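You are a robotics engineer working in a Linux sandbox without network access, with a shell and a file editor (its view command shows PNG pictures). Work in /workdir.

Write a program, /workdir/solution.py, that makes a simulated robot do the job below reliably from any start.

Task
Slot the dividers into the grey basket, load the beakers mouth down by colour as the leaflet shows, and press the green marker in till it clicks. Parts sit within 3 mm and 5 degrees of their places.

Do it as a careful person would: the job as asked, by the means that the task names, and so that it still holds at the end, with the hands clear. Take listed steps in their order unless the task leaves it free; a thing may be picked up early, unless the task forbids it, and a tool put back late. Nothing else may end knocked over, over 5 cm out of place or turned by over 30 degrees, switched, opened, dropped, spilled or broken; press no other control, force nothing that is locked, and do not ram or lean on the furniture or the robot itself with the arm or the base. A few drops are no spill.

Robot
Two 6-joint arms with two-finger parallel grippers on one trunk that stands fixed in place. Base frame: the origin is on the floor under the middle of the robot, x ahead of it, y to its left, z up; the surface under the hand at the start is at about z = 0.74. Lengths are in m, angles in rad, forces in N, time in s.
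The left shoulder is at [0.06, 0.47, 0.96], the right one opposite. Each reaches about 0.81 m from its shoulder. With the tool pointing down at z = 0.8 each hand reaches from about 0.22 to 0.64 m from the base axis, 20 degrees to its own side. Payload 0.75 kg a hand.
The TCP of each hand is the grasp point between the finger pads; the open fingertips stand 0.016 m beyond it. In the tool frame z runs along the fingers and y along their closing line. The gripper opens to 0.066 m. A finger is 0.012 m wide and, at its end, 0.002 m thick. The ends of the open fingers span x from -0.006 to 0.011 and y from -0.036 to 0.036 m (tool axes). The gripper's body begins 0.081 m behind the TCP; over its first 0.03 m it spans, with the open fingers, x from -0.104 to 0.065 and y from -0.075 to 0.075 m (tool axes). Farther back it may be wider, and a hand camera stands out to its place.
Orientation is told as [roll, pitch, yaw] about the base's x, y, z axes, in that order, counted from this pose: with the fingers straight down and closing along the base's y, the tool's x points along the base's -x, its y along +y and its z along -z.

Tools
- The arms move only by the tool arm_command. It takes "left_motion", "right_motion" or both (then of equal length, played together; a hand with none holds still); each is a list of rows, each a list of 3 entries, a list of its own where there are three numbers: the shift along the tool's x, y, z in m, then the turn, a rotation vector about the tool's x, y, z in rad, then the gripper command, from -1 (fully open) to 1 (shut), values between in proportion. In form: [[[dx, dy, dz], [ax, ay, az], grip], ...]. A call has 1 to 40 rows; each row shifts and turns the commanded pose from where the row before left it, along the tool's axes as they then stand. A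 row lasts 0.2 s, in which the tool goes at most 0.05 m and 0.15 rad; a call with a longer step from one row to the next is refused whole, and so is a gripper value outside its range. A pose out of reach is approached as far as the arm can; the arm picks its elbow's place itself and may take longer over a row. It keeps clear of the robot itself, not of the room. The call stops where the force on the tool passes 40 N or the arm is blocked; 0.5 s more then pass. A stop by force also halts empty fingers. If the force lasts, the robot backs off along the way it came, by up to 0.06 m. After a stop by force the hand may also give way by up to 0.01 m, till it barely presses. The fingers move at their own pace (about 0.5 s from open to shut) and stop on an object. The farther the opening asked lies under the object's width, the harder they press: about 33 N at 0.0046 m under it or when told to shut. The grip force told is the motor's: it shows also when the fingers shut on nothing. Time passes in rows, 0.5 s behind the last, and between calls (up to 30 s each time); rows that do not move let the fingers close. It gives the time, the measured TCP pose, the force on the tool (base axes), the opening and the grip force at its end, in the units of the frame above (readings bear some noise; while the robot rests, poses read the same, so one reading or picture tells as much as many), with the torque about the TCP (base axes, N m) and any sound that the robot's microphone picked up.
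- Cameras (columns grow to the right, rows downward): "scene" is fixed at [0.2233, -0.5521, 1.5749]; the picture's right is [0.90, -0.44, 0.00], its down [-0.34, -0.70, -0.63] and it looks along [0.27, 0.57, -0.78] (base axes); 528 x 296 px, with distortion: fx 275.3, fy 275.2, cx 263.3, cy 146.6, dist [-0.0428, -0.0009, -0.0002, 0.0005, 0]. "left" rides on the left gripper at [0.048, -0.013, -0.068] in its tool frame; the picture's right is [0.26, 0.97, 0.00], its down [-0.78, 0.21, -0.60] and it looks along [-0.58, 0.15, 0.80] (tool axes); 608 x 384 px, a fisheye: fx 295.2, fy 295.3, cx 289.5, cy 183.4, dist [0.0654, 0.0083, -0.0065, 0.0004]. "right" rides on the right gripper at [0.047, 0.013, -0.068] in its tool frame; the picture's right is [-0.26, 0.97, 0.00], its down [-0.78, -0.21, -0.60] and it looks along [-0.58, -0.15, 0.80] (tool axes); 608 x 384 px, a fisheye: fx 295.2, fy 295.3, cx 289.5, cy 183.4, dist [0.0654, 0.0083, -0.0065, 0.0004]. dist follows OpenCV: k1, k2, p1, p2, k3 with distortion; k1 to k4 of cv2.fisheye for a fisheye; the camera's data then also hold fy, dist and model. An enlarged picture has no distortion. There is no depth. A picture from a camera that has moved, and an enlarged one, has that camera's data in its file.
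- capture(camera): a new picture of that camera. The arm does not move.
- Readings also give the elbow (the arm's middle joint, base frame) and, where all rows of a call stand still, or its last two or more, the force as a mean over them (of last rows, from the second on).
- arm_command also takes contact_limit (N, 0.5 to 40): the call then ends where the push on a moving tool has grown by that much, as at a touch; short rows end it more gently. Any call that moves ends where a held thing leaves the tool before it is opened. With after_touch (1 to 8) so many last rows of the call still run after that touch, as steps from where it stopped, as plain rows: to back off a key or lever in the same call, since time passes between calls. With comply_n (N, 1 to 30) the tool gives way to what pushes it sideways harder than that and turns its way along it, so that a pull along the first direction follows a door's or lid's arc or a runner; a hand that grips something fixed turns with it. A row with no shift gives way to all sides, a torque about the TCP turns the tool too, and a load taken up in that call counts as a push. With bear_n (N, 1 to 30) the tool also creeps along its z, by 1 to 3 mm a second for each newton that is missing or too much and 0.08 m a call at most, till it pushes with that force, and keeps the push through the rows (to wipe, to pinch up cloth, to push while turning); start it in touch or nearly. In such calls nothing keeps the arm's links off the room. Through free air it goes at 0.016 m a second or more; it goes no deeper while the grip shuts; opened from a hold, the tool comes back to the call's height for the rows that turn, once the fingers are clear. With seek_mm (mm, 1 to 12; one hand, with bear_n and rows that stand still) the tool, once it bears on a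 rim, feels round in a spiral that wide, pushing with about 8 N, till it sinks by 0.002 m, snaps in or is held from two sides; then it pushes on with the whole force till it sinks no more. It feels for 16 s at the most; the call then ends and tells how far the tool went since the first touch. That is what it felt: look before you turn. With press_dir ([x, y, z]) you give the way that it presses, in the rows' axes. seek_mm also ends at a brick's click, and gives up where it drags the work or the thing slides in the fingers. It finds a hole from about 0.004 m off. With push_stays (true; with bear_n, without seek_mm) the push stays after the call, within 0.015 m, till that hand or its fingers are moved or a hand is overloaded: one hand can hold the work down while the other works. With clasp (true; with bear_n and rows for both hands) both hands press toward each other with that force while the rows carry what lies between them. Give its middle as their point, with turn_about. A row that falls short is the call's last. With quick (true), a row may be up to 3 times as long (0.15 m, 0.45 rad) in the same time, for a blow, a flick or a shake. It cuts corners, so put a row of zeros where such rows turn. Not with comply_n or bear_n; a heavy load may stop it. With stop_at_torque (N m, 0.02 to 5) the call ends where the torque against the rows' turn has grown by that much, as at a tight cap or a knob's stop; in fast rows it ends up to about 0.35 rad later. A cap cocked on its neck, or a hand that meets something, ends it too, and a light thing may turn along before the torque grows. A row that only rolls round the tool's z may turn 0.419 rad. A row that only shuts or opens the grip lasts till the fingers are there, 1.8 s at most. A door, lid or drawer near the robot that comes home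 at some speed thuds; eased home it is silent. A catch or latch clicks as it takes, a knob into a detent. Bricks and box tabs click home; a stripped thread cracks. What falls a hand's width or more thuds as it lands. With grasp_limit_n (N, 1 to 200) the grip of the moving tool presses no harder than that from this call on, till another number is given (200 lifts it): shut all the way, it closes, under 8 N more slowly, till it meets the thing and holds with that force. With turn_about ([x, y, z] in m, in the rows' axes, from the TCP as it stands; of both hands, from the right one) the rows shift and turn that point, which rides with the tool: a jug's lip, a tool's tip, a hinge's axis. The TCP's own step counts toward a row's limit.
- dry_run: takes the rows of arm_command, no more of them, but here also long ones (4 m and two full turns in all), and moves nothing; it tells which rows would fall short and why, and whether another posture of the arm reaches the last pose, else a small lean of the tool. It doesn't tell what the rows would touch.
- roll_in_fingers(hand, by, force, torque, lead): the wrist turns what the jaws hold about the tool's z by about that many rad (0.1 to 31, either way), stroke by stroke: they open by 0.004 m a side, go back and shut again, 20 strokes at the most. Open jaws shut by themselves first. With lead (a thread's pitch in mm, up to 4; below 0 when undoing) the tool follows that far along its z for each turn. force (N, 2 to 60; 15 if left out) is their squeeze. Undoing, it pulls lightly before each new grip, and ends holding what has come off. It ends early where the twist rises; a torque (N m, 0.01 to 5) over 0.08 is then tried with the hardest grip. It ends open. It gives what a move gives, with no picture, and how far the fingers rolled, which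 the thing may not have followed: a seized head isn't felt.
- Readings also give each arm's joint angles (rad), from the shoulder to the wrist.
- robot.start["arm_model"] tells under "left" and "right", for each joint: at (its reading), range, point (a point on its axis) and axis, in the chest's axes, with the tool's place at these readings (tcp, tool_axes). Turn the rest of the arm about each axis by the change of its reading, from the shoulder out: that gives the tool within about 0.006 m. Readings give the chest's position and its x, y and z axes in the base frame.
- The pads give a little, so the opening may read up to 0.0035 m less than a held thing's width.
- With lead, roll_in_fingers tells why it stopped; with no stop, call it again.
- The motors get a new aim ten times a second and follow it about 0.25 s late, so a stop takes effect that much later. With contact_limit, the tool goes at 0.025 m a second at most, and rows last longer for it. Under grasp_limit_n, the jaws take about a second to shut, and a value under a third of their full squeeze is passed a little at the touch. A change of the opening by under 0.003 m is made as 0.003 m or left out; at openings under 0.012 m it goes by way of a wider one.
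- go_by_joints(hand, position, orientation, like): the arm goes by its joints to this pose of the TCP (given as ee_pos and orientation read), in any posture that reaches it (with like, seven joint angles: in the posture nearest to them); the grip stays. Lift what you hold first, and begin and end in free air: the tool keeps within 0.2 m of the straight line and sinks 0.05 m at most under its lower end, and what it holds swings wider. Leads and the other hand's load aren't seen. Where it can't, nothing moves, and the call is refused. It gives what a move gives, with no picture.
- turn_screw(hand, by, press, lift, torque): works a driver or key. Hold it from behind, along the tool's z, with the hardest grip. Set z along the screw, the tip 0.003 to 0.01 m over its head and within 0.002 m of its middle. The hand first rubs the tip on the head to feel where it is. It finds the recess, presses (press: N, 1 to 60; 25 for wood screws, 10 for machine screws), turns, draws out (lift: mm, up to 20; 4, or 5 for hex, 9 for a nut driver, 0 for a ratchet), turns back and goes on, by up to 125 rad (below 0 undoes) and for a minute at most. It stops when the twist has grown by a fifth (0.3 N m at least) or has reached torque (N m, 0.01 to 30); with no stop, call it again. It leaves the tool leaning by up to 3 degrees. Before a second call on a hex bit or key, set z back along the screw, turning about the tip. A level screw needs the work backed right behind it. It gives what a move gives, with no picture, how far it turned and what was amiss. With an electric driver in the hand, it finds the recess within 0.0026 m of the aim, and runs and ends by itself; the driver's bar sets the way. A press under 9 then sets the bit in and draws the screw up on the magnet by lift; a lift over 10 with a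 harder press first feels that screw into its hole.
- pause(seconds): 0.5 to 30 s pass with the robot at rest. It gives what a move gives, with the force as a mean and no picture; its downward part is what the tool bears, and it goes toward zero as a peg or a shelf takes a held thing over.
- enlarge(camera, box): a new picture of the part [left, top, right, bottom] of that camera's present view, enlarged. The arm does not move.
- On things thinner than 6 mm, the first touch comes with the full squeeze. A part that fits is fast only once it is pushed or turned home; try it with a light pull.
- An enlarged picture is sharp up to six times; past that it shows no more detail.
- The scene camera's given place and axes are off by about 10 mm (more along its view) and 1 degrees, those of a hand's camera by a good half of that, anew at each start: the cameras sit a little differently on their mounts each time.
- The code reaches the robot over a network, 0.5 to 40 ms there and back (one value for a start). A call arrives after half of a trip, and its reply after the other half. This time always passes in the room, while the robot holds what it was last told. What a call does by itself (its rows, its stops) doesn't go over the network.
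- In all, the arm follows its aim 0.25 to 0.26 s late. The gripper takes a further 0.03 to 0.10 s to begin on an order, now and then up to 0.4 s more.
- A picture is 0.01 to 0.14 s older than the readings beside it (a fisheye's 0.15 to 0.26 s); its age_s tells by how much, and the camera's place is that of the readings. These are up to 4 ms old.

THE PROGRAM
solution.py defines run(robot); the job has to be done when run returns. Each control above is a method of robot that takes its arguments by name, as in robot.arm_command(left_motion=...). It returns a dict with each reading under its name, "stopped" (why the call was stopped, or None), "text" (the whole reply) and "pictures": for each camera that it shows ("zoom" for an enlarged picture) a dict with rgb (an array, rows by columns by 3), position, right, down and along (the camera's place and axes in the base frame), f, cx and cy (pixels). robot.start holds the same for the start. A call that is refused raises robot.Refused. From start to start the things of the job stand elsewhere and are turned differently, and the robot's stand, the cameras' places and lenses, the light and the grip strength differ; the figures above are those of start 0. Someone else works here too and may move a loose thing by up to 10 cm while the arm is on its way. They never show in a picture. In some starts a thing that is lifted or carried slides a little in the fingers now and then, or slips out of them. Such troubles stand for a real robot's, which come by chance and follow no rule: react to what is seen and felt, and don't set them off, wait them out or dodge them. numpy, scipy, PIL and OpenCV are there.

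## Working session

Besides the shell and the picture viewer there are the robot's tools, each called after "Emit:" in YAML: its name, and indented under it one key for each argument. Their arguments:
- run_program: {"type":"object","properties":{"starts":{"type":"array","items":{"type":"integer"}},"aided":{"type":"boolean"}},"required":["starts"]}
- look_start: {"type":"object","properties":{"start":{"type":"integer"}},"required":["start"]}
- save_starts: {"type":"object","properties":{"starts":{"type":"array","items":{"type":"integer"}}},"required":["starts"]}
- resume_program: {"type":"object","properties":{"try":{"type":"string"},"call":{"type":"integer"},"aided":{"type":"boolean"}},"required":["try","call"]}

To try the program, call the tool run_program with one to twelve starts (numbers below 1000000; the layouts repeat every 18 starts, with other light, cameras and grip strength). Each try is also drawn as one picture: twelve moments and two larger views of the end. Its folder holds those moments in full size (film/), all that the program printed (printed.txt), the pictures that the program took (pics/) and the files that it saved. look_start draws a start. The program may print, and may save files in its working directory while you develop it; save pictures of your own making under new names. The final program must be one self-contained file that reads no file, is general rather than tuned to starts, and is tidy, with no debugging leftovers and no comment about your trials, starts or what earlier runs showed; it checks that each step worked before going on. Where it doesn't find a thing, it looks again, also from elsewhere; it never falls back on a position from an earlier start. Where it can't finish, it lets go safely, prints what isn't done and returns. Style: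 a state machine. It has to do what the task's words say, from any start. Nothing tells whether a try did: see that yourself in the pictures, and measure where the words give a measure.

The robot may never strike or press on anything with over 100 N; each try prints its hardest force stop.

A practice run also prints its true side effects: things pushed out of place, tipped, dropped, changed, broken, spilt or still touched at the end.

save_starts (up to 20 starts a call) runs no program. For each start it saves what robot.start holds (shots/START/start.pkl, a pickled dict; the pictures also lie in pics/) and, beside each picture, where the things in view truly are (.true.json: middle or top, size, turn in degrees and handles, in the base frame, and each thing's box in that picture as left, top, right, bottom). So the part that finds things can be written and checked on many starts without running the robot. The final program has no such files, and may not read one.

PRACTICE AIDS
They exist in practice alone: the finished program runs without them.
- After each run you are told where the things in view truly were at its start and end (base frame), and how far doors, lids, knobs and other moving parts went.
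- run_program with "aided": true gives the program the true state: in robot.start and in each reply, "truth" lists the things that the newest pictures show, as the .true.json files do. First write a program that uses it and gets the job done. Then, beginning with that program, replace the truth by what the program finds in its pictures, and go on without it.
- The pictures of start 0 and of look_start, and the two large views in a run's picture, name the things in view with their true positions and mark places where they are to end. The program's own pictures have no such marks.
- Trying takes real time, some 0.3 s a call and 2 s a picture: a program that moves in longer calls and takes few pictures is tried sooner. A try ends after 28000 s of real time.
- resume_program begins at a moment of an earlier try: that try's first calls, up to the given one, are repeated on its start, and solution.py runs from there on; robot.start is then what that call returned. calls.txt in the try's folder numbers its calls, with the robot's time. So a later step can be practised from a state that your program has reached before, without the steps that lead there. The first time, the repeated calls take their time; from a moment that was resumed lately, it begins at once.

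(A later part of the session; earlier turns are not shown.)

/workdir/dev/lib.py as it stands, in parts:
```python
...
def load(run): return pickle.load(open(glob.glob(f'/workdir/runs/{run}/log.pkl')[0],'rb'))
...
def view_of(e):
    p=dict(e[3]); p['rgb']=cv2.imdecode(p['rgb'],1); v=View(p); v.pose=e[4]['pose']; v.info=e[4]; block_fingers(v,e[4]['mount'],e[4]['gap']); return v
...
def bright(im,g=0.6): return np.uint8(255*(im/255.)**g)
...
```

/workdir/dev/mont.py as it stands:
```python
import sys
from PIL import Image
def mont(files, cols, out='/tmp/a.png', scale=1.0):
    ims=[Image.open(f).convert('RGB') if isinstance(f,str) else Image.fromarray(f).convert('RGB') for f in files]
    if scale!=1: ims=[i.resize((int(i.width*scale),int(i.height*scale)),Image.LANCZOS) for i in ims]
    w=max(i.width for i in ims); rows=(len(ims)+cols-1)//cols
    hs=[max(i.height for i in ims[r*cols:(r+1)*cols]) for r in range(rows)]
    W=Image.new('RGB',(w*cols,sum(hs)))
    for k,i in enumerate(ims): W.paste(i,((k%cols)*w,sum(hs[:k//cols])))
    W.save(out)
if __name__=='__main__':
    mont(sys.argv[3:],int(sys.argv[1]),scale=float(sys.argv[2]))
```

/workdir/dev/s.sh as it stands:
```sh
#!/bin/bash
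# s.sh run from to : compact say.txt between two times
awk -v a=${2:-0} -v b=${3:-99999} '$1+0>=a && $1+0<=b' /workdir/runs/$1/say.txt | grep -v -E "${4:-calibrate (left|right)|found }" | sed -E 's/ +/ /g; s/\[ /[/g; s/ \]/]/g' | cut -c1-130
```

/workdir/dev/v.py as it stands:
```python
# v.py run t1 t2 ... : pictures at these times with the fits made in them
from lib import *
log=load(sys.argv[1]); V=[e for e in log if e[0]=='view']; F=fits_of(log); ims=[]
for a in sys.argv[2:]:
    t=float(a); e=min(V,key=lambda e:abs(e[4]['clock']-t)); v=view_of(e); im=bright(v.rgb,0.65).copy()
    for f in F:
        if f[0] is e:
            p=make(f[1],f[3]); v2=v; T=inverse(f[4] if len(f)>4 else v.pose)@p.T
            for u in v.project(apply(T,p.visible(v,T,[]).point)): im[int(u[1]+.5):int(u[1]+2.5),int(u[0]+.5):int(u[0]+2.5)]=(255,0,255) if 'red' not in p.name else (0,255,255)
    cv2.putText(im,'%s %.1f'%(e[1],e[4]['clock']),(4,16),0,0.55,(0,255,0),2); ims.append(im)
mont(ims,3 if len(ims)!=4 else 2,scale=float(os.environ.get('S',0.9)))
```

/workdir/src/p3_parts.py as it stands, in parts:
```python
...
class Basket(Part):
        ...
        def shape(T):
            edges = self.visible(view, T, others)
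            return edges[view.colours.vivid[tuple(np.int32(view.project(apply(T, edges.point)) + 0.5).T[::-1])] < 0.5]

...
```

Emit:
run_program:
  starts: [54,55,56,58,61,62]
  aided: true

```text
start 54: the program ran to its end; ended at 1882 s after 1344 calls; force stops 0; side effects: none; picture: runs/022_start54/film.png
truly, at the start (base frame, m): grey beaker basket middle [0.461, 0.056, 0.766], turned -72.0 degrees; long black divider middle [0.462, 0.364, 0.768], turned -78.0 degrees; short white divider middle [0.512, 0.375, 0.768], turned 102.0 degrees; long black divider middle [0.563, 0.387, 0.768], turned -78.0 degrees; short white divider middle [0.614, 0.398, 0.768], turned 102.0 degrees; blue beaker middle [0.329, -0.161, 0.784], turned 108.0 degrees; blue beaker middle [0.449, -0.258, 0.784], turned 92.0 degrees; blue beaker middle [0.608, -0.335, 0.784], turned 83.0 degrees; yellow beaker middle [0.31, -0.247, 0.784], turned 84.0 degrees; yellow beaker middle [0.465, -0.342, 0.784], turned 103.0 degrees; yellow beaker middle [0.584, -0.146, 0.784], turned 106.0 degrees; red beaker middle [0.322, -0.337, 0.784], turned 83.0 degrees; red beaker middle [0.418, -0.144, 0.784], turned 76.0 degrees; red beaker middle [0.576, -0.235, 0.784], turned 90.0 degrees; green marker middle [0.349, 0.337, 0.756], turned -118.0 degrees; marker block middle [0.349, 0.337, 0.747], turned -118.0 degrees
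truly, at the end (base frame, m): 
not done: a yellow beaker is not in its place
not done: a red beaker is not in its place
not done: a red beaker is not in its place
not done: a red beaker is not in its place
not done: a green marker is not in its place

start 55: the program ran to its end; ended at 722 s after 507 calls; force stops 0; side effects: none; picture: runs/022_start55/film.png
truly, at the start (base frame, m): grey beaker basket middle [0.478, 0.018, 0.766], turned 82.0 degrees; long black divider middle [0.454, 0.346, 0.768], turned -97.0 degrees; short white divider middle [0.506, 0.34, 0.768], turned 83.0 degrees; long black divider middle [0.558, 0.334, 0.768], turned -97.0 degrees; short white divider middle [0.609, 0.328, 0.768], turned 83.0 degrees; blue beaker middle [0.39, -0.197, 0.784], turned 83.0 degrees; blue beaker middle [0.54, -0.296, 0.784], turned 101.0 degrees; blue beaker middle [0.728, -0.345, 0.784], turned 103.0 degrees; yellow beaker middle [0.421, -0.283, 0.784], turned 116.0 degrees; yellow beaker middle [0.571, -0.39, 0.784], turned 109.0 degrees; yellow beaker middle [0.632, -0.209, 0.784], turned 65.0 degrees; red beaker middle [0.39, -0.381, 0.784], turned 93.0 degrees; red beaker middle [0.536, -0.174, 0.784], turned 68.0 degrees; red beaker middle [0.631, -0.293, 0.784], turned 94.0 degrees; green marker middle [0.352, 0.251, 0.756], turned -51.0 degrees; marker block middle [0.352, 0.251, 0.747], turned -51.0 degrees
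truly, at the end (base frame, m): grey beaker basket middle [0.45, 0.05, 0.766], turned 105.0 degrees; long black divider middle [0.403, 0.038, 0.768], turned -76.0 degrees; short white divider middle [0.429, 0.082, 0.768], turned -166.0 degrees; long black divider middle [0.471, 0.055, 0.768], turned -76.0 degrees; short white divider middle [0.447, 0.01, 0.768], turned -166.0 degrees; blue beaker middle [0.389, -0.044, 0.79], turned 87.0 degrees; blue beaker middle [0.56, -0.266, 0.766], turned 144.0 degrees; blue beaker middle [0.351, 0.102, 0.79], turned 152.0 degrees; yellow beaker middle [0.421, -0.283, 0.784], turned 116.0 degrees; yellow beaker middle [0.571, -0.39, 0.784], turned 109.0 degrees; yellow beaker middle [0.632, -0.209, 0.784], turned 65.0 degrees; red beaker middle [0.39, -0.381, 0.784], turned 93.0 degrees; red beaker middle [0.536, -0.174, 0.784], turned 68.0 degrees; red beaker middle [0.631, -0.293, 0.784], turned 94.0 degrees; green marker middle [0.352, 0.251, 0.756], turned -51.0 degrees; divider stand middle [0.532, 0.337, 0.75], turned -97.0 degrees
not done: a blue beaker is not in its place
not done: a yellow beaker is not in its place
not done: a yellow beaker is not in its place
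not done: a yellow beaker is not in its place
not done: a red beaker is not in its place
not done: a red beaker is not in its place
not done: a red beaker is not in its place
not done: a green marker is not in its place

start 56: the program ran to its end; ended at 1122 s after 868 calls; force stops 0; side effects: none; picture: runs/022_start56/film.png
truly, at the start (base frame, m): grey beaker basket middle [0.463, 0.072, 0.766], turned -12.0 degrees; long black divider middle [0.468, 0.375, 0.768], turned -98.0 degrees; short white divider middle [0.519, 0.368, 0.768], turned 82.0 degrees; long black divider middle [0.571, 0.361, 0.768], turned -98.0 degrees; short white divider middle [0.622, 0.354, 0.768], turned 82.0 degrees; blue beaker middle [0.324, -0.151, 0.784], turned 68.0 degrees; blue beaker middle [0.463, -0.245, 0.784], turned 58.0 degrees; blue beaker middle [0.668, -0.354, 0.784], turned 114.0 degrees; yellow beaker middle [0.343, -0.236, 0.784], turned 84.0 degrees; yellow beaker middle [0.484, -0.375, 0.784], turned 100.0 degrees; yellow beaker middle [0.578, -0.131, 0.784], turned 84.0 degrees; red beaker middle [0.346, -0.371, 0.784], turned 122.0 degrees; red beaker middle [0.444, -0.152, 0.784], turned 89.0 degrees; red beaker middle [0.562, -0.271, 0.784], turned 112.0 degrees; green marker middle [0.365, 0.322, 0.756], turned -79.0 degrees; marker block middle [0.365, 0.322, 0.747], turned -79.0 degrees
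truly, at the end (base frame, m): grey beaker basket middle [0.464, 0.071, 0.766], turned -12.0 degrees; long black divider middle [0.474, 0.117, 0.768], turned -12.0 degrees; short white divider middle [0.43, 0.092, 0.768], turned 78.0 degrees; long black divider middle [0.459, 0.049, 0.768], turned -12.0 degrees; short white divider middle [0.504, 0.075, 0.768], turned 78.0 degrees; blue beaker middle [0.324, -0.151, 0.784], turned 68.0 degrees; blue beaker middle [0.31, -0.057, 0.766], turned -110.0 degrees; blue beaker middle [0.668, -0.354, 0.784], turned 114.0 degrees; yellow beaker middle [0.343, -0.236, 0.784], turned 84.0 degrees; yellow beaker middle [0.484, -0.375, 0.784], turned 100.0 degrees; yellow beaker middle [0.578, -0.131, 0.784], turned 84.0 degrees; red beaker middle [0.346, -0.371, 0.784], turned 122.0 degrees; red beaker middle [0.444, -0.152, 0.784], turned 89.0 degrees; red beaker middle [0.562, -0.271, 0.784], turned 112.0 degrees; green marker middle [0.365, 0.322, 0.756], turned -79.0 degrees; marker block middle [0.365, 0.322, 0.747], turned -79.0 degrees
slot: the black divider is not to be made out in the hand
slot: the basket is not where it was
pick: the left arm was stopped on its way
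pick: the left arm was stopped on its way
pick: the left arm was stopped on its way
pick: the left arm was stopped on its way
pick: the left arm was stopped on its way
pick: the left arm was stopped on its way
pick: the left arm was stopped on its way
pick: the left arm was stopped on its way
pick: the left arm was stopped on its way
pick: the left arm was stopped on its way
pick: the left arm was stopped on its way
pick: the left arm was stopped on its way
pick: the left arm was stopped on its way
pick: the left arm was stopped on its way
pick: the left arm was stopped on its way
pick: the left arm was stopped on its way
pick: the left arm was stopped on its way
pick: the left hand cannot get round the blue beaker
recover: the left arm was stopped on its way
recover: the left arm was stopped on its way
recover: the left arm was stopped on its way
recover: the left arm was stopped on its way
recover: the left arm was stopped on its way
recover: the left arm was stopped on its way
recover: the left arm was stopped on its way
recover: the left arm was stopped on its way
recover: the left arm was stopped on its way
recover: the left arm was stopped on its way
recover: the left arm was stopped on its way
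recover: the left arm was stopped on its way
recover: the left arm was stopped on its way
recover: the left arm was stopped on its way
recover: the left arm was stopped on its way
recover: the left arm was stopped on its way
recover: the left arm was stopped on its way
recover: the left arm was stopped on its way
recover: the left arm was stopped on its way
recover: the left arm was stopped on its way
finish: the left arm was stopped on its way
not done: a blue beaker is not in its place
not done: a blue beaker is not in its place
not done: a blue beaker is not in its place
not done: a yellow beaker is not in its place
not done: a yellow beaker is not in its place
not done: a yellow beaker is not in its place
not done: a red beaker is not in its place
not done: a red beaker is not in its place
not done: a red beaker is not in its place
not done: a green marker is not in its place

start 58: the program ran to its end; ended at 1908 s after 1291 calls; force stops 0; side effects: none; picture: runs/022_start58/film.png
truly, at the start (base frame, m): grey beaker basket middle [0.509, 0.138, 0.766], turned 172.0 degrees; long black divider middle [0.457, 0.449, 0.768], turned -80.0 degrees; short white divider middle [0.508, 0.458, 0.768], turned 100.0 degrees; long black divider middle [0.559, 0.467, 0.768], turned -80.0 degrees; short white divider middle [0.611, 0.477, 0.768], turned 100.0 degrees; blue beaker middle [0.378, -0.052, 0.784], turned 108.0 degrees; blue beaker middle [0.481, -0.139, 0.784], turned 90.0 degrees; blue beaker middle [0.693, -0.144, 0.784], turned 90.0 degrees; yellow beaker middle [0.311, -0.16, 0.784], turned 102.0 degrees; yellow beaker middle [0.508, -0.252, 0.784], turned 65.0 degrees; yellow beaker middle [0.575, -0.059, 0.784], turned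 98.0 degrees; red beaker middle [0.393, -0.27, 0.784], turned 113.0 degrees; red beaker middle [0.478, -0.062, 0.784], turned 86.0 degrees; red beaker middle [0.59, -0.143, 0.784], turned 101.0 degrees; green marker middle [0.319, 0.339, 0.756], turned -105.0 degrees; marker block middle [0.319, 0.339, 0.747], turned -105.0 degrees
truly, at the end (base frame, m): grey beaker basket middle [0.509, 0.138, 0.766], turned 172.0 degrees; long black divider middle [0.512, 0.16, 0.768], turned -8.0 degrees; short white divider middle [0.47, 0.131, 0.768], turned 82.0 degrees; long black divider middle [0.503, 0.09, 0.768], turned -8.0 degrees; short white divider middle [0.544, 0.12, 0.768], turned 82.0 degrees; blue beaker middle [0.572, 0.046, 0.79], turned 95.0 degrees; blue beaker middle [0.423, 0.065, 0.79], turned 115.0 degrees; blue beaker middle [0.499, 0.057, 0.79], turned 116.0 degrees; yellow beaker middle [0.311, -0.16, 0.784], turned 102.0 degrees; yellow beaker middle [0.481, -0.245, 0.766], turned 82.0 degrees; yellow beaker middle [0.575, -0.059, 0.784], turned 98.0 degrees; red beaker middle [0.393, -0.27, 0.784], turned 113.0 degrees; red beaker middle [0.478, -0.062, 0.784], turned 86.0 degrees; red beaker middle [0.59, -0.143, 0.784], turned 101.0 degrees; green marker middle [0.319, 0.339, 0.756], turned -105.0 degrees; marker block middle [0.319, 0.339, 0.747], turned -105.0 degrees
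not done: a yellow beaker is not in its place
not done: a yellow beaker is not in its place
not done: a yellow beaker is not in its place
not done: a red beaker is not in its place
not done: a red beaker is not in its place
not done: a red beaker is not in its place
not done: a green marker is not in its place

start 61: the program ran to its end; ended at 623 s after 515 calls; force stops 0; side effects: none; picture: runs/022_start61/film.png
truly, at the start (base frame, m): grey beaker basket middle [0.524, 0.048, 0.766], turned -110.0 degrees; long black divider middle [0.426, 0.365, 0.768], turned -105.0 degrees; short white divider middle [0.477, 0.351, 0.768], turned 75.0 degrees; long black divider middle [0.527, 0.337, 0.768], turned -105.0 degrees; short white divider middle [0.577, 0.324, 0.768], turned 75.0 degrees; blue beaker middle [0.315, -0.143, 0.784], turned 112.0 degrees; blue beaker middle [0.466, -0.25, 0.784], turned 86.0 degrees; blue beaker middle [0.678, -0.263, 0.784], turned 76.0 degrees; yellow beaker middle [0.355, -0.234, 0.784], turned 86.0 degrees; yellow beaker middle [0.467, -0.371, 0.784], turned 74.0 degrees; yellow beaker middle [0.591, -0.165, 0.784], turned 77.0 degrees; red beaker middle [0.335, -0.36, 0.784], turned 100.0 degrees; red beaker middle [0.458, -0.161, 0.784], turned 104.0 degrees; red beaker middle [0.569, -0.297, 0.784], turned 79.0 degrees; green marker middle [0.321, 0.321, 0.756], turned -92.0 degrees; marker block middle [0.321, 0.321, 0.747], turned -92.0 degrees
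truly, at the end (base frame, m): grey beaker basket middle [0.484, 0.047, 0.766], turned -91.0 degrees; long black divider middle [0.462, 0.047, 0.768], turned -91.0 degrees; short white divider middle [0.497, 0.085, 0.768], turned 179.0 degrees; long black divider middle [0.532, 0.047, 0.768], turned -91.0 degrees; short white divider middle [0.496, 0.01, 0.768], turned 179.0 degrees; blue beaker middle [0.315, -0.143, 0.784], turned 112.0 degrees; blue beaker middle [0.507, -0.247, 0.766], turned 98.0 degrees; blue beaker middle [0.678, -0.263, 0.784], turned 76.0 degrees; yellow beaker middle [0.355, -0.234, 0.784], turned 86.0 degrees; yellow beaker middle [0.467, -0.371, 0.784], turned 74.0 degrees; yellow beaker middle [0.591, -0.165, 0.784], turned 77.0 degrees; red beaker middle [0.335, -0.36, 0.784], turned 100.0 degrees; red beaker middle [0.458, -0.161, 0.784], turned 104.0 degrees; red beaker middle [0.569, -0.297, 0.784], turned 79.0 degrees; green marker middle [0.321, 0.321, 0.756], turned -92.0 degrees; marker block middle [0.321, 0.321, 0.747], turned -92.0 degrees
recover: a pose is out of the right arm's reach
recover: a pose is out of the right arm's reach
recover: a pose is out of the right arm's reach
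recover: a pose is out of the right arm's reach
recover: a pose is out of the right arm's reach
recover: a pose is out of the right arm's reach
recover: a pose is out of the right arm's reach
recover: a pose is out of the right arm's reach
recover: a pose is out of the right arm's reach
recover: a pose is out of the right arm's reach
recover: a pose is out of the right arm's reach
recover: a pose is out of the right arm's reach
recover: a pose is out of the right arm's reach
recover: a pose is out of the right arm's reach
recover: a pose is out of the right arm's reach
recover: a pose is out of the right arm's reach
recover: a pose is out of the right arm's reach
recover: a pose is out of the right arm's reach
recover: a pose is out of the right arm's reach
recover: a pose is out of the right arm's reach
recover: a pose is out of the right arm's reach
recover: a pose is out of the right arm's reach
recover: a pose is out of the right arm's reach
recover: a pose is out of the right arm's reach
recover: a pose is out of the right arm's reach
recover: a pose is out of the right arm's reach
recover: a pose is out of the right arm's reach
recover: a pose is out of the right arm's reach
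recover: a pose is out of the right arm's reach
recover: a pose is out of the right arm's reach
recover: a pose is out of the right arm's reach
recover: a pose is out of the right arm's reach
recover: a pose is out of the right arm's reach
recover: a pose is out of the right arm's reach
recover: a pose is out of the right arm's reach
recover: a pose is out of the right arm's reach
recover: a pose is out of the right arm's reach
recover: a pose is out of the right arm's reach
recover: a pose is out of the right arm's reach
recover: a pose is out of the right arm's reach
finish: a pose is out of the right arm's reach
not done: a blue beaker is not in its place
not done: a blue beaker is not in its place
not done: a blue beaker is not in its place
not done: a yellow beaker is not in its place
not done: a yellow beaker is not in its place
not done: a yellow beaker is not in its place
not done: a red beaker is not in its place
not done: a red beaker is not in its place
not done: a red beaker is not in its place
not done: a green marker is not in its place

start 62: the program ran to its end; ended at 1451 s after 1022 calls; force stops 0; side effects: none; picture: runs/022_start62/film.png
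truly, at the start (base frame, m): grey beaker basket middle [0.435, 0.04, 0.766], turned -98.0 degrees; long black divider middle [0.405, 0.312, 0.768], turned -82.0 degrees; short white divider middle [0.456, 0.319, 0.768], turned 98.0 degrees; long black divider middle [0.508, 0.327, 0.768], turned -82.0 degrees; short white divider middle [0.559, 0.334, 0.768], turned 98.0 degrees; blue beaker middle [0.344, -0.203, 0.784], turned 89.0 degrees; blue beaker middle [0.448, -0.285, 0.784], turned 81.0 degrees; blue beaker middle [0.535, -0.391, 0.784], turned 81.0 degrees; yellow beaker middle [0.293, -0.299, 0.784], turned 65.0 degrees; yellow beaker middle [0.413, -0.387, 0.784], turned 100.0 degrees; yellow beaker middle [0.577, -0.153, 0.784], turned 93.0 degrees; red beaker middle [0.327, -0.427, 0.784], turned 112.0 degrees; red beaker middle [0.468, -0.207, 0.784], turned 90.0 degrees; red beaker middle [0.546, -0.264, 0.784], turned 88.0 degrees; green marker middle [0.293, 0.222, 0.756], turned -70.0 degrees; marker block middle [0.293, 0.222, 0.747], turned -70.0 degrees
truly, at the end (base frame, m): grey beaker basket middle [0.436, 0.039, 0.766], turned -97.0 degrees; long black divider middle [0.414, 0.042, 0.768], turned -97.0 degrees; short white divider middle [0.454, 0.075, 0.768], turned 173.0 degrees; long black divider middle [0.483, 0.033, 0.768], turned -97.0 degrees; short white divider middle [0.444, 0.001, 0.768], turned 173.0 degrees; blue beaker middle [0.528, 0.105, 0.79], turned 170.0 degrees; blue beaker middle [0.509, -0.045, 0.79], turned 108.0 degrees; blue beaker middle [0.519, 0.029, 0.79], turned 108.0 degrees; yellow beaker middle [0.459, 0.113, 0.79], turned -21.0 degrees; yellow beaker middle [0.44, -0.037, 0.79], turned 127.0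 degrees; yellow beaker middle [0.45, 0.039, 0.79], turned 108.0 degrees; red beaker middle [0.389, 0.121, 0.79], turned -120.0 degrees; red beaker middle [0.371, -0.027, 0.79], turned 93.0 degrees; red beaker middle [0.381, 0.047, 0.79], turned 115.0 degrees; green marker middle [0.327, 0.053, 0.795], turned -67.0 degrees; steel baffle middle [0.465, 0.581, 0.749], turned -90.0 degrees
```

```bash
cd /workdir && python3 dev/sum.py 022 | cut -c1-620; for s in 54 55 58; do echo == $s; grep -E "stray|fallen|righting" runs/022_start$s/say.txt | sed -E 's/np.float64//g; s/ +/ /g' | cut -c1-100 | head -14; done
```

```text
022_start54  SC@131 BL0 KL3=0.0 KL0=0.0 WL9=0.0 WL0=0.0 ~bR0 <509 test drop> SC@524 ~bR9 bL3=2.5! bL0=1.3 ~bR0 bL9=0.8 bL29 (813 gone blue) SC@813 bL23=1.1 ~yR0 <927 test drop> (930 thud, thud) SC@942 SC@988 SC@1034 SC@1081 yR17=1.4 SC@1189 SC@1241 SC@1293 SC@1346 yR29=2.3! SC@1453 SC@1499 SC@1545 SC@1593 yL0=1.1 SC@1696 SC@1736 SC@1781 SC@1828 FI@1877 1882.0 TRUTH 0.1? 70.1? 0.6/180? 75.1/180? 454.7/180? 379.8/180? 305.0/180? 329.5/180? 255.6/180? 182.5/180? 417.4/180? 344.3/180? 272.2/180? 295.7? 1882.0 wall 1035

022_start55  SC@136 BR0 KL17=0.0 KL0=0.0 WL14=0.0 WL0=0.0 BL0 BL0 bR6 <561 test drop> SC@576 bR0=1.0 bR26=1.6 FI@715 722.4 TRUTH 69.6 0.7 75.4/180 0.4/180 150.9/180 75.9/180 1.2/180 253.5/180 321.3/180 391.7/180 304.6/180 379.3/180 454.1/180 270.1 722.4 wall 415

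022_start56  SC@135 KL3=0.0 KL0 <288 black divider is not to be made ou> <350 basket is not where it was>x2=0.0 WL6=0.0 WL-3=0.0 ~bR0 <598 test drop> SC@612 ~bR-71 ~bL-52 <704 left arm was stopped on its way> ~bL-52 <725 left arm was stopped on its way> ~bL-52 <746 left arm was stopped on its way> ~bL-52 <767 left arm was stopped on its way> ~bL-52 <787 left arm was stopped on its way> ~bL-52 <807 left arm was stopped on its way> ~bL-52 <827 left arm was stopped on its way> ~bL-52 <848 left arm was stopped on its way> ~bL-52 <868 left arm was stopped on its way> ~bL-52 <891 left arm was stopped on its way> ~bL-52

022_start58  SC@128 KL6=0.0 KL0x2=0.0 WL11=0.0 WL0=0.0 bL26 <525 test drop> bL26=1.3 bR37=1.7 bR20=0.8 ~yR0 <725 test drop> SC@739 ~yR-83 (768 gone yellow) SC@768 (788 gone yellow) ~yR-77 (816 gone yellow) SC@816 (835 gone yellow) ~yR-77 (864 gone yellow) SC@864 (883 gone yellow) ~yR-83 (911 gone yellow) SC@911 (931 gone yellow) ~yR-83 (959 gone yellow) SC@959 (978 gone yellow) ~yR-83 (1006 gone yellow) SC@1006 (1026 gone yellow) ~yR-83 (1054 gone yellow) SC@1054 (1073 gone yellow) ~yR-77 (1101 gone yellow) SC@1101 (1120 gone yellow) ~yR-77 (1149 gone yellow) SC@1149 (1168 gone yellow) ~yR-83 (1197 gone yellow) S

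022_start61  SC@125 BL0 KL14=0.0 KL0=0.0 WL17=0.0 WL0=0.0 BL0 ~bR0 <538 test drop> <543 a pose is out of right arm's reach> <545 a pose is out of right arm's reach> <547 a pose is out of right arm's reach> <549 a pose is out of right arm's reach> <551 a pose is out of right arm's reach> <553 a pose is out of right arm's reach> <555 a pose is out of right arm's reach> <557 a pose is out of right arm's reach> <559 a pose is out of right arm's reach> <561 a pose is out of right arm's reach> <564 a pose is out of right arm's reach> <566 a pose is out of right arm's reach> <568 a pose is out of right arm's reach> <570

022_start62  SC@146 KL11=0.0 KL0=0.0 WL9=0.0 WL0=0.0 ~bR0 <482 test drop> SC@497 ~bR0 bL6=1.8 bR26=1.9 bR11=1.7 ~yR0 <752 test drop> SC@768 ~yR57 yL3=1.2 yR17=1.7 yR3=1.7 rR0 <1040 test drop> SC@1056 ~rR46 rL0=0.1 rR0=1.2 rR11=2.0 IN@1299 ML0=0.0 IN@1417 FI@1446 1451.0 TRUTH 0.7 69.4 0.9/180 74.2/180 74.8/180 0.6/180 75.2/180 73.3/180 1.9/180 76.7/180 73.8/180 1.9/180 76.3/180 0.8 1451.0 wall 809

== 54
 542.6 fallen [((0.87), (0.01)), ((0.25), (2.98))]
 542.6 stray blue 0.87 lean 0.01 [ 620.62 -266.4 785.21]
 838.7 fallen [((0.79), (0.0)), ((0.21), (3.12))]
 838.7 stray blue 0.79 lean 0.00 [310.25 -78.16 784.57]
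== 55
 600.0 fallen [((0.32), (1.52)), ((0.79), (1.64))]
 600.0 stray blue 0.79 lean 1.64 [ 553.26 -272.09 765.46]
 600.0 righting inf direct inf
 652.7 righting inf direct inf
 715.3 righting inf direct inf
== 58
 759.5 fallen [((0.91), (1.64)), ((0.42), (1.44))]
 759.5 stray yellow 0.91 lean 1.64 [ 487.69 -247.58 764.24]
 759.5 righting 11.6 direct inf
 788.0 fallen [((0.9), (1.63)), ((0.44), (1.44))]
 788.0 stray yellow 0.90 lean 1.63 [ 487.16 -247.51 764.22]
 806.6 fallen [((0.89), (1.63)), ((0.48), (1.44))]
 806.6 stray yellow 0.89 lean 1.63 [ 487.18 -247.45 764.76]
 806.6 righting 11.8 direct inf
 835.9 fallen [((0.9), (1.64)), ((0.44), (1.43))]
 835.9 stray yellow 0.90 lean 1.64 [ 487.13 -247.67 765.14]
 854.8 fallen [((0.9), (1.64)), ((0.51), (1.46))]
 854.8 stray yellow 0.90 lean 1.64 [ 487.12 -247.66 764.68]
 854.8 righting 11.8 direct inf
 883.7 fallen [((0.86), (1.63)), ((0.5), (1.43))]
```

```bash
cd /workdir && dev/s.sh 022_start58 759 800 "settle|  basket" | head -12; echo; dev/s.sh 022_start56 680 726 "settle|  basket" | cut -c1-260| head -14; grep -m1 "short\|stopped" runs/022_start56/say.txt | cut -c1-300; echo; dev/s.sh 022_start54 925 990 "settle|  basket" | head -8; cd dev; python3 - <<'EOF'
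from lib import *
for run,t in (('022_start54',945),('022_start55',560),('022_start58',740),('022_start61',545)):
    log=load(run); last=None; out=[]
    for e in log:
        if e[0]=='call' and 'clock' in e[3]: c=e[3]['clock']
        if e[0]=='note' and e[1]=='truth' and c>t-30: out+=[(round(c),x['name'][:3],x['centre'],x['tilt']) for x in e[2] if 'beaker' in x['name'] and 5<x['tilt']<175]
    print(run,out[:4])
log=load('022_start61')
print([e[3]['right_joint angles'] for e in log if e[0]=='call' and 'clock' in e[3] and 535<e[3]['clock']<546])
log=load('022_start56')
print([(e[3]['clock'],e[3]['left_joint angles']) for e in log if e[0]=='call' and 'clock' in e[3] and 692<e[3]['clock']<707])
EOF
```

```text
 759.5 misfit [np.float64(0.0), np.float64(0.0), np.float64(0.0625)]
 759.5 fallen [(np.float64(0.91), np.float64(1.64)), (np.float64(0.42), np.float64(1.44))]
 759.5 stray yellow 0.91 lean 1.64 [487.69 -247.58 764.24]
 759.5 found yellow beaker [531. -254.83 767.06]
 759.5 CHOOSE
 759.5 righting 11.6 direct inf
 759.5 move right yellow beaker from [531. -254.83 767.06] to [358.06 29.88 768.45] tilt -1.44
 759.5 PICK
 768.6 sight yellow beaker 0.97 152 [1. 0.] [1.28 0.15 0.86 1.96 8.52 0.] False
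 768.6 gone yellow beaker [531. -254.83 767.06]
 768.6 sight yellow beaker 0.17 25 [1. 0.92] [-0.31 0.85 0. 0. 0. -0.] False
 768.6 CHOOSE

 686.1 sight blue beaker 0.91 138 [1. 0.99] [0.33 1.4 -4.39 4.8 -1.6 0.01] True
 686.1 sight blue beaker 0.93 142 [1. 0.99] [0.2 0.17 -0.07 3.61 -6.11 0.] True
 686.1 placed blue beaker None False
 686.1 CHOOSE
 686.1 righting 7.3 direct 7.3
 686.1 move left blue beaker from [348.37 -57.21 769.21] to [300. 281.22 740.] tilt -0.90
 686.1 PICK
 703.4 sight blue beaker 1.00 88 [0. 0.] [-1.15 -0.14 0.74 -3.63 -7.37 -0.] False
 704.6 [left_ left hand out of reach, approached as far as the arm can: row 3 (row 3: the arm would meet the robot's body; short b
 704.6 TROUBLE the left arm was stopped on its way
 704.6 RECOVER
 714.6 CHOOSE
 714.6 righting 7.3 direct 7.3
 714.6 move left blue beaker from [348.37 -57.21 769.21] to [300. 281.22 740.] tilt -0.90
 704.6   [left_ left hand out of reach, approached as far as the arm can: row 3 (row 3: the arm would meet the robot's body; short by 0.011 m and 0.0 rad)]

 927.1 TROUBLE test drop
 930.0 [secon heard: thud, thud]
 930.0 RECOVER
 942.9 CHOOSE
 942.9 SCAN
 988.7 CHOOSE
 988.7 SCAN
022_start54 []
022_start55 [(564, 'blu', [0.56, -0.266, 0.766], 86), (653, 'blu', [0.56, -0.266, 0.766], 86), (715, 'blu', [0.56, -0.266, 0.766], 86), (722, 'blu', [0.56, -0.266, 0.766], 86)]
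022_start58 [(728, 'yel', [0.481, -0.245, 0.766], 86), (1908, 'yel', [0.481, -0.245, 0.766], 86)]
022_start61 [(542, 'blu', [0.507, -0.247, 0.766], 86), (544, 'blu', [0.507, -0.247, 0.766], 86), (546, 'blu', [0.507, -0.247, 0.766], 86), (548, 'blu', [0.507, -0.247, 0.766], 86)]
[[0.471, 0.471, 0.0, 1.555, 0.066, 1.126, 0.098], [0.393, 0.963, 0.0, 0.796, 0.251, 1.986, 0.045], [0.391, 0.963, 0.0, 0.794, 0.255, 1.986, 0.045], [0.389, 0.965, 0.0, 0.794, 0.255, 1.986, 0.045], [0.389, 0.965, 0.0, 0.792, 0.255, 1.986, 0.045], [0.389, 0.965, 0.0, 0.792, 0.255, 1.986, 0.045], [0.389, 0.965, 0.0, 0.791, 0.255, 1.986, 0.045], [0.389, 0.965, 0.0, 0.792, 0.255, 1.986, 0.045]]
[(692.2, [-0.023, -0.223, 0.0, 1.969, 0.031, 1.347, -0.028]), (693.5, [-0.023, -0.223, 0.0, 1.969, 0.033, 1.347, -0.028]), (698.6, [1.426, 0.705, 0.0, 1.033, -0.742, 1.339, 1.578]), (701.0, [1.417, 0.853, 0.0, 1.176, -0.806, 1.115, 1.791]), (702.0, [1.414, 0.853, 0.0, 1.178, -0.806, 1.112, 1.791]), (703.4, [1.414, 0.853, 0.0, 1.178, -0.806, 1.112, 1.791]), (704.6, [1.414, 0.878, 0.0, 1.185, -0.806, 1.093, 1.805]), (705.7, [1.414, 0.878, 0.0, 1.185, -0.806, 1.093, 1.805])]
```

```bash
cd /workdir/dev && python3 - <<'EOF'
from lib import *
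ims=[]
for run,t in (('022_start58',768),('022_start55',594),('022_start56',703),('022_start54',948),('022_start56',288),('022_start56',350)):
    log=load(run); V=[e for e in log if e[0]=='view']; e=min(V,key=lambda e:abs(e[4]['clock']-t)); v=view_of(e); im=bright(v.rgb,0.7).copy()
    cv2.putText(im,'%s %s %.0f'%(run[-2:],e[1],e[4]['clock']),(4,16),0,0.6,(0,255,0),2); ims.append(cv2.resize(im,(480,int(480*im.shape[0]/im.shape[1]))))
mont(ims,3)
EOF
```

```text
(no output)
```

View /tmp/a.png

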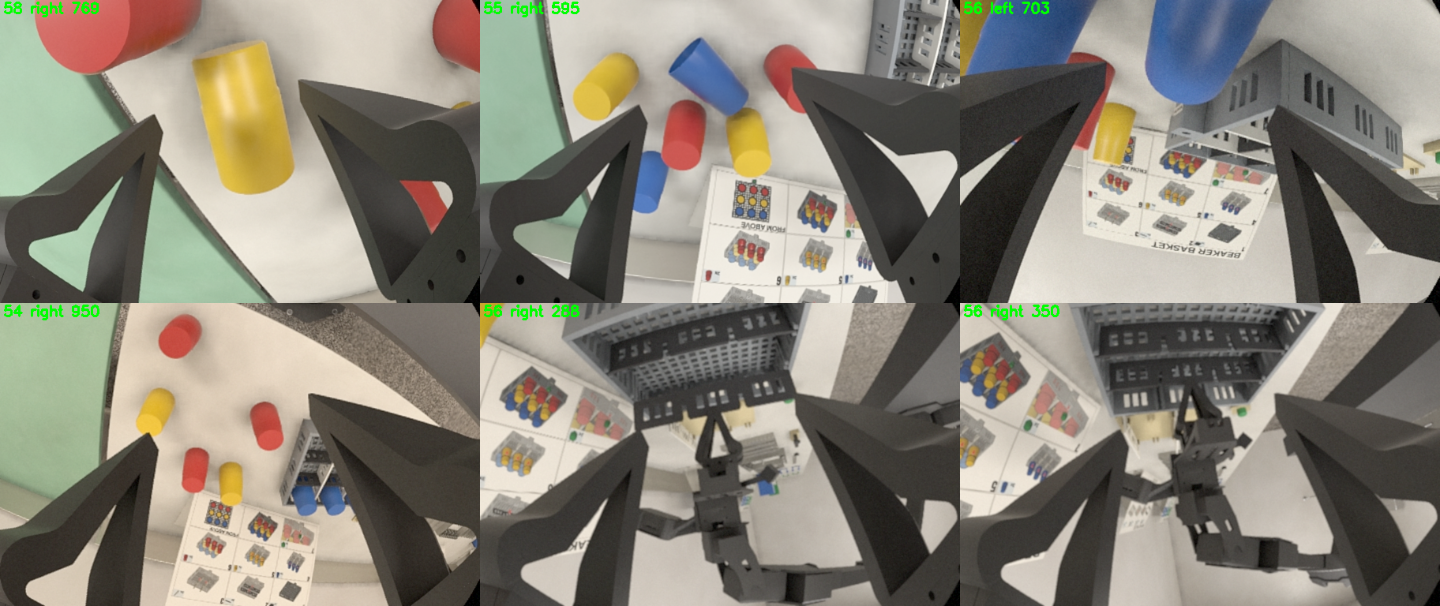

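```bash
cd /workdir && dev/s.sh 022_start56 215 375 "settle|CHOOSE|RECOV|sight " | cut -c1-100 | head -44; grep -l "meet the robot" runs/*/say.txt
```

```text
 224.4 in [-0.16 -0.42 -31.77 1.15 1.09 1.37]
 225.4 basket right 0.90 623 [0.39 1.07 0.45 5.93 -2.06 1.17]
 225.4 held right 0.72 407 [0.38 0.09 -0.23 -10.57 3.55 2.53]
 225.4 feet [-109.18 0.59 31.79 109.82 0.29 31.3]
 233.1 down [0.38 -1.13 -0.36 -4.2 -0.93 2.12]
 234.1 basket right 0.92 626 [0.54 0.91 0.21 4.47 -2.1 2.61]
 234.1 held right 0.61 321 [-0.48 0.75 0.06 5.38 -0.6 0.24]
 234.1 feet [-110.31 1.26 0.71 108.69 0.8 -0.33]
 236.8 CHECK
 240.4 basket right 0.91 809 [0.74 1.01 0.38 5.19 -2.27 1.17]
 240.4 seated 0.60 334 [-109.51 1.06 0.86 109.49 1.22 0.27]
 240.4 placed black divider [0. 0.] True
 240.4 move left black divider from [463.25 373.73 746.] to [467.03 117.7 746.] final tilt 0.00
 240.4 PICK
 256.4 stand 0.93 28 [0.3 0.44 0.15 -0.15 0.17 0.72]
 265.2 gap 2.9 [0.01 0.4 -0.24 2.44 -1.35 3.05]
 266.8 SLOT
 281.6 basket left 0.90 242 [1.46 -0.11 0.05 3.2 -0.89 2.89]
 282.8 basket right 0.77 605 [-0.72 1.04 -0.48 2.01 -1.1 -1.69]
 282.8 held right 0.52 163 [0.65 -0.72 -2.31 1.13 1.45 0.18]
 282.8 feet [-111.58 1.7 104.56 107.41 2.57 102.81]
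 287.3 basket left 0.98 152 [-0.4 0.04 -0.11 1.07 0.31 -0.86]
 288.5 basket right 0.78 458 [-0.4 1.15 -0.37 2.7 -2.03 -1.77]
 288.5 held right 0.34 117 [-0.83 -0.25 -0.27 -0.46 -0.76 0.4]
 288.5 TROUBLE the black divider is not to be made out in the hand
 302.3 basket right 0.78 818 [0.4 0.77 -0.22 2.14 0.06 1.46]
 302.3 SLOT
 319.6 basket left 0.88 248 [-0.18 -0.74 -0.21 2.79 -0.86 -0.73]
 320.8 basket right 0.86 880 [-0.55 0.7 -0.26 6.55 -1.17 -0.9]
 320.8 held right 0.55 232 [-0.39 -0.2 -3.7 2.87 1.56 1.01]
 320.8 feet [-110.75 -0.27 103.43 108.25 -1.22 102.85]
 330.2 basket left 0.99 176 [-0.15 -0. 0.37 2.2 1.19 0.36]
 331.4 basket right 0.73 454 [-0.33 0.6 -0.63 4.72 -0.19 -0.34]
 331.4 held right 0.45 146 [0.19 0.25 -1.74 0.17 -0.48 -0.23]
 331.4 feet [-108.75 -0.77 52.49 110.25 -2.16 52.8]
 337.9 in [-0.9 0.57 -33.92 1.31 1.22 0.43]
 338.9 basket right 0.67 445 [-0.01 0.67 -0.86 3.9 -1.15 0.2]
 340.1 basket right 0.74 384 [0.1 -9.97 -0.96 1.53 -0.97 -1.09] closer
 340.1 held right 0.57 159 [-1.74 0.28 -0.35 0.3 -1.27 -1.1]
 340.1 feet [-110.2 -0.33 33.26 108.8 -0.42 33.86]
 348.6 down [-1.66 0.84 0.84 -0.49 0.33 1.61]
 349.6 basket right 0.59 272 [-0.25 1.47 -0.62 3.12 -3.98 -0.82]
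 350.9 basket right 0.66 317 [-0.21 10.9 -0.63 2.39 -1.73 -1.39] closer
 350.9 TROUBLE the basket is not where it was
runs/012_start10/say.txt
runs/012_start17/say.txt
runs/012_start4/say.txt
runs/022_start56/say.txt
```

```bash
cd /workdir/dev && cat t_m.py | head -20; python3 t_m.py 022_start56:288.5 022_start56:338.9 2>&1 | tail -3; cp /tmp/a.png /tmp/b.png; S=0.9 python3 v.py 022_start56 288.5 338.9; python3 -c "
from mont import mont
from PIL import Image
a,b=Image.open('/tmp/a.png'),Image.open('/tmp/b.png'); print(a.size,b.size)
mont(['/tmp/a.png','/tmp/b.png'],1,'/tmp/c.png',0.8)"
```

```text
# t_m.py run:t ... : basket edges matched (green) / not (magenta), scene from truth
from lib import *
def scene_of(log, e):
    known={}
    for x in log:
        if x[0]=='view' and x[5]:
            for t in x[5]: known[t['name']]=t
        if x[0]=='note' and x[1]=='truth':
            for t in x[2]: known[t['name']]=t
        if x is e: break
    b=[t for t in known.values() if 'basket' in t['name']][0]; parts=[]
    for t in known.values():
        c=[c for c in ('blue','yellow','red','black','white','green') if c in t['name']]
        if not c: continue
        if 'beaker' in t['name']: parts.append(Beaker(c[0],flat_pose(*t['centre'][:2],0,t['centre'][2]-0.044)))
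        if 'divider' in t['name']: parts.append(Divider(c[0],flat_pose(*t['centre'][:2],np.radians(t['yaw'])+(np.pi/2 if t['size'][1]>t['size'][0] else 0),t['centre'][2]-0.022)))
    return Basket(true_basket(b)),parts
if __name__=='__main__':
    ims=[]
    for a in sys.argv[1:]:
(1641, 345) (1040, 460)
```

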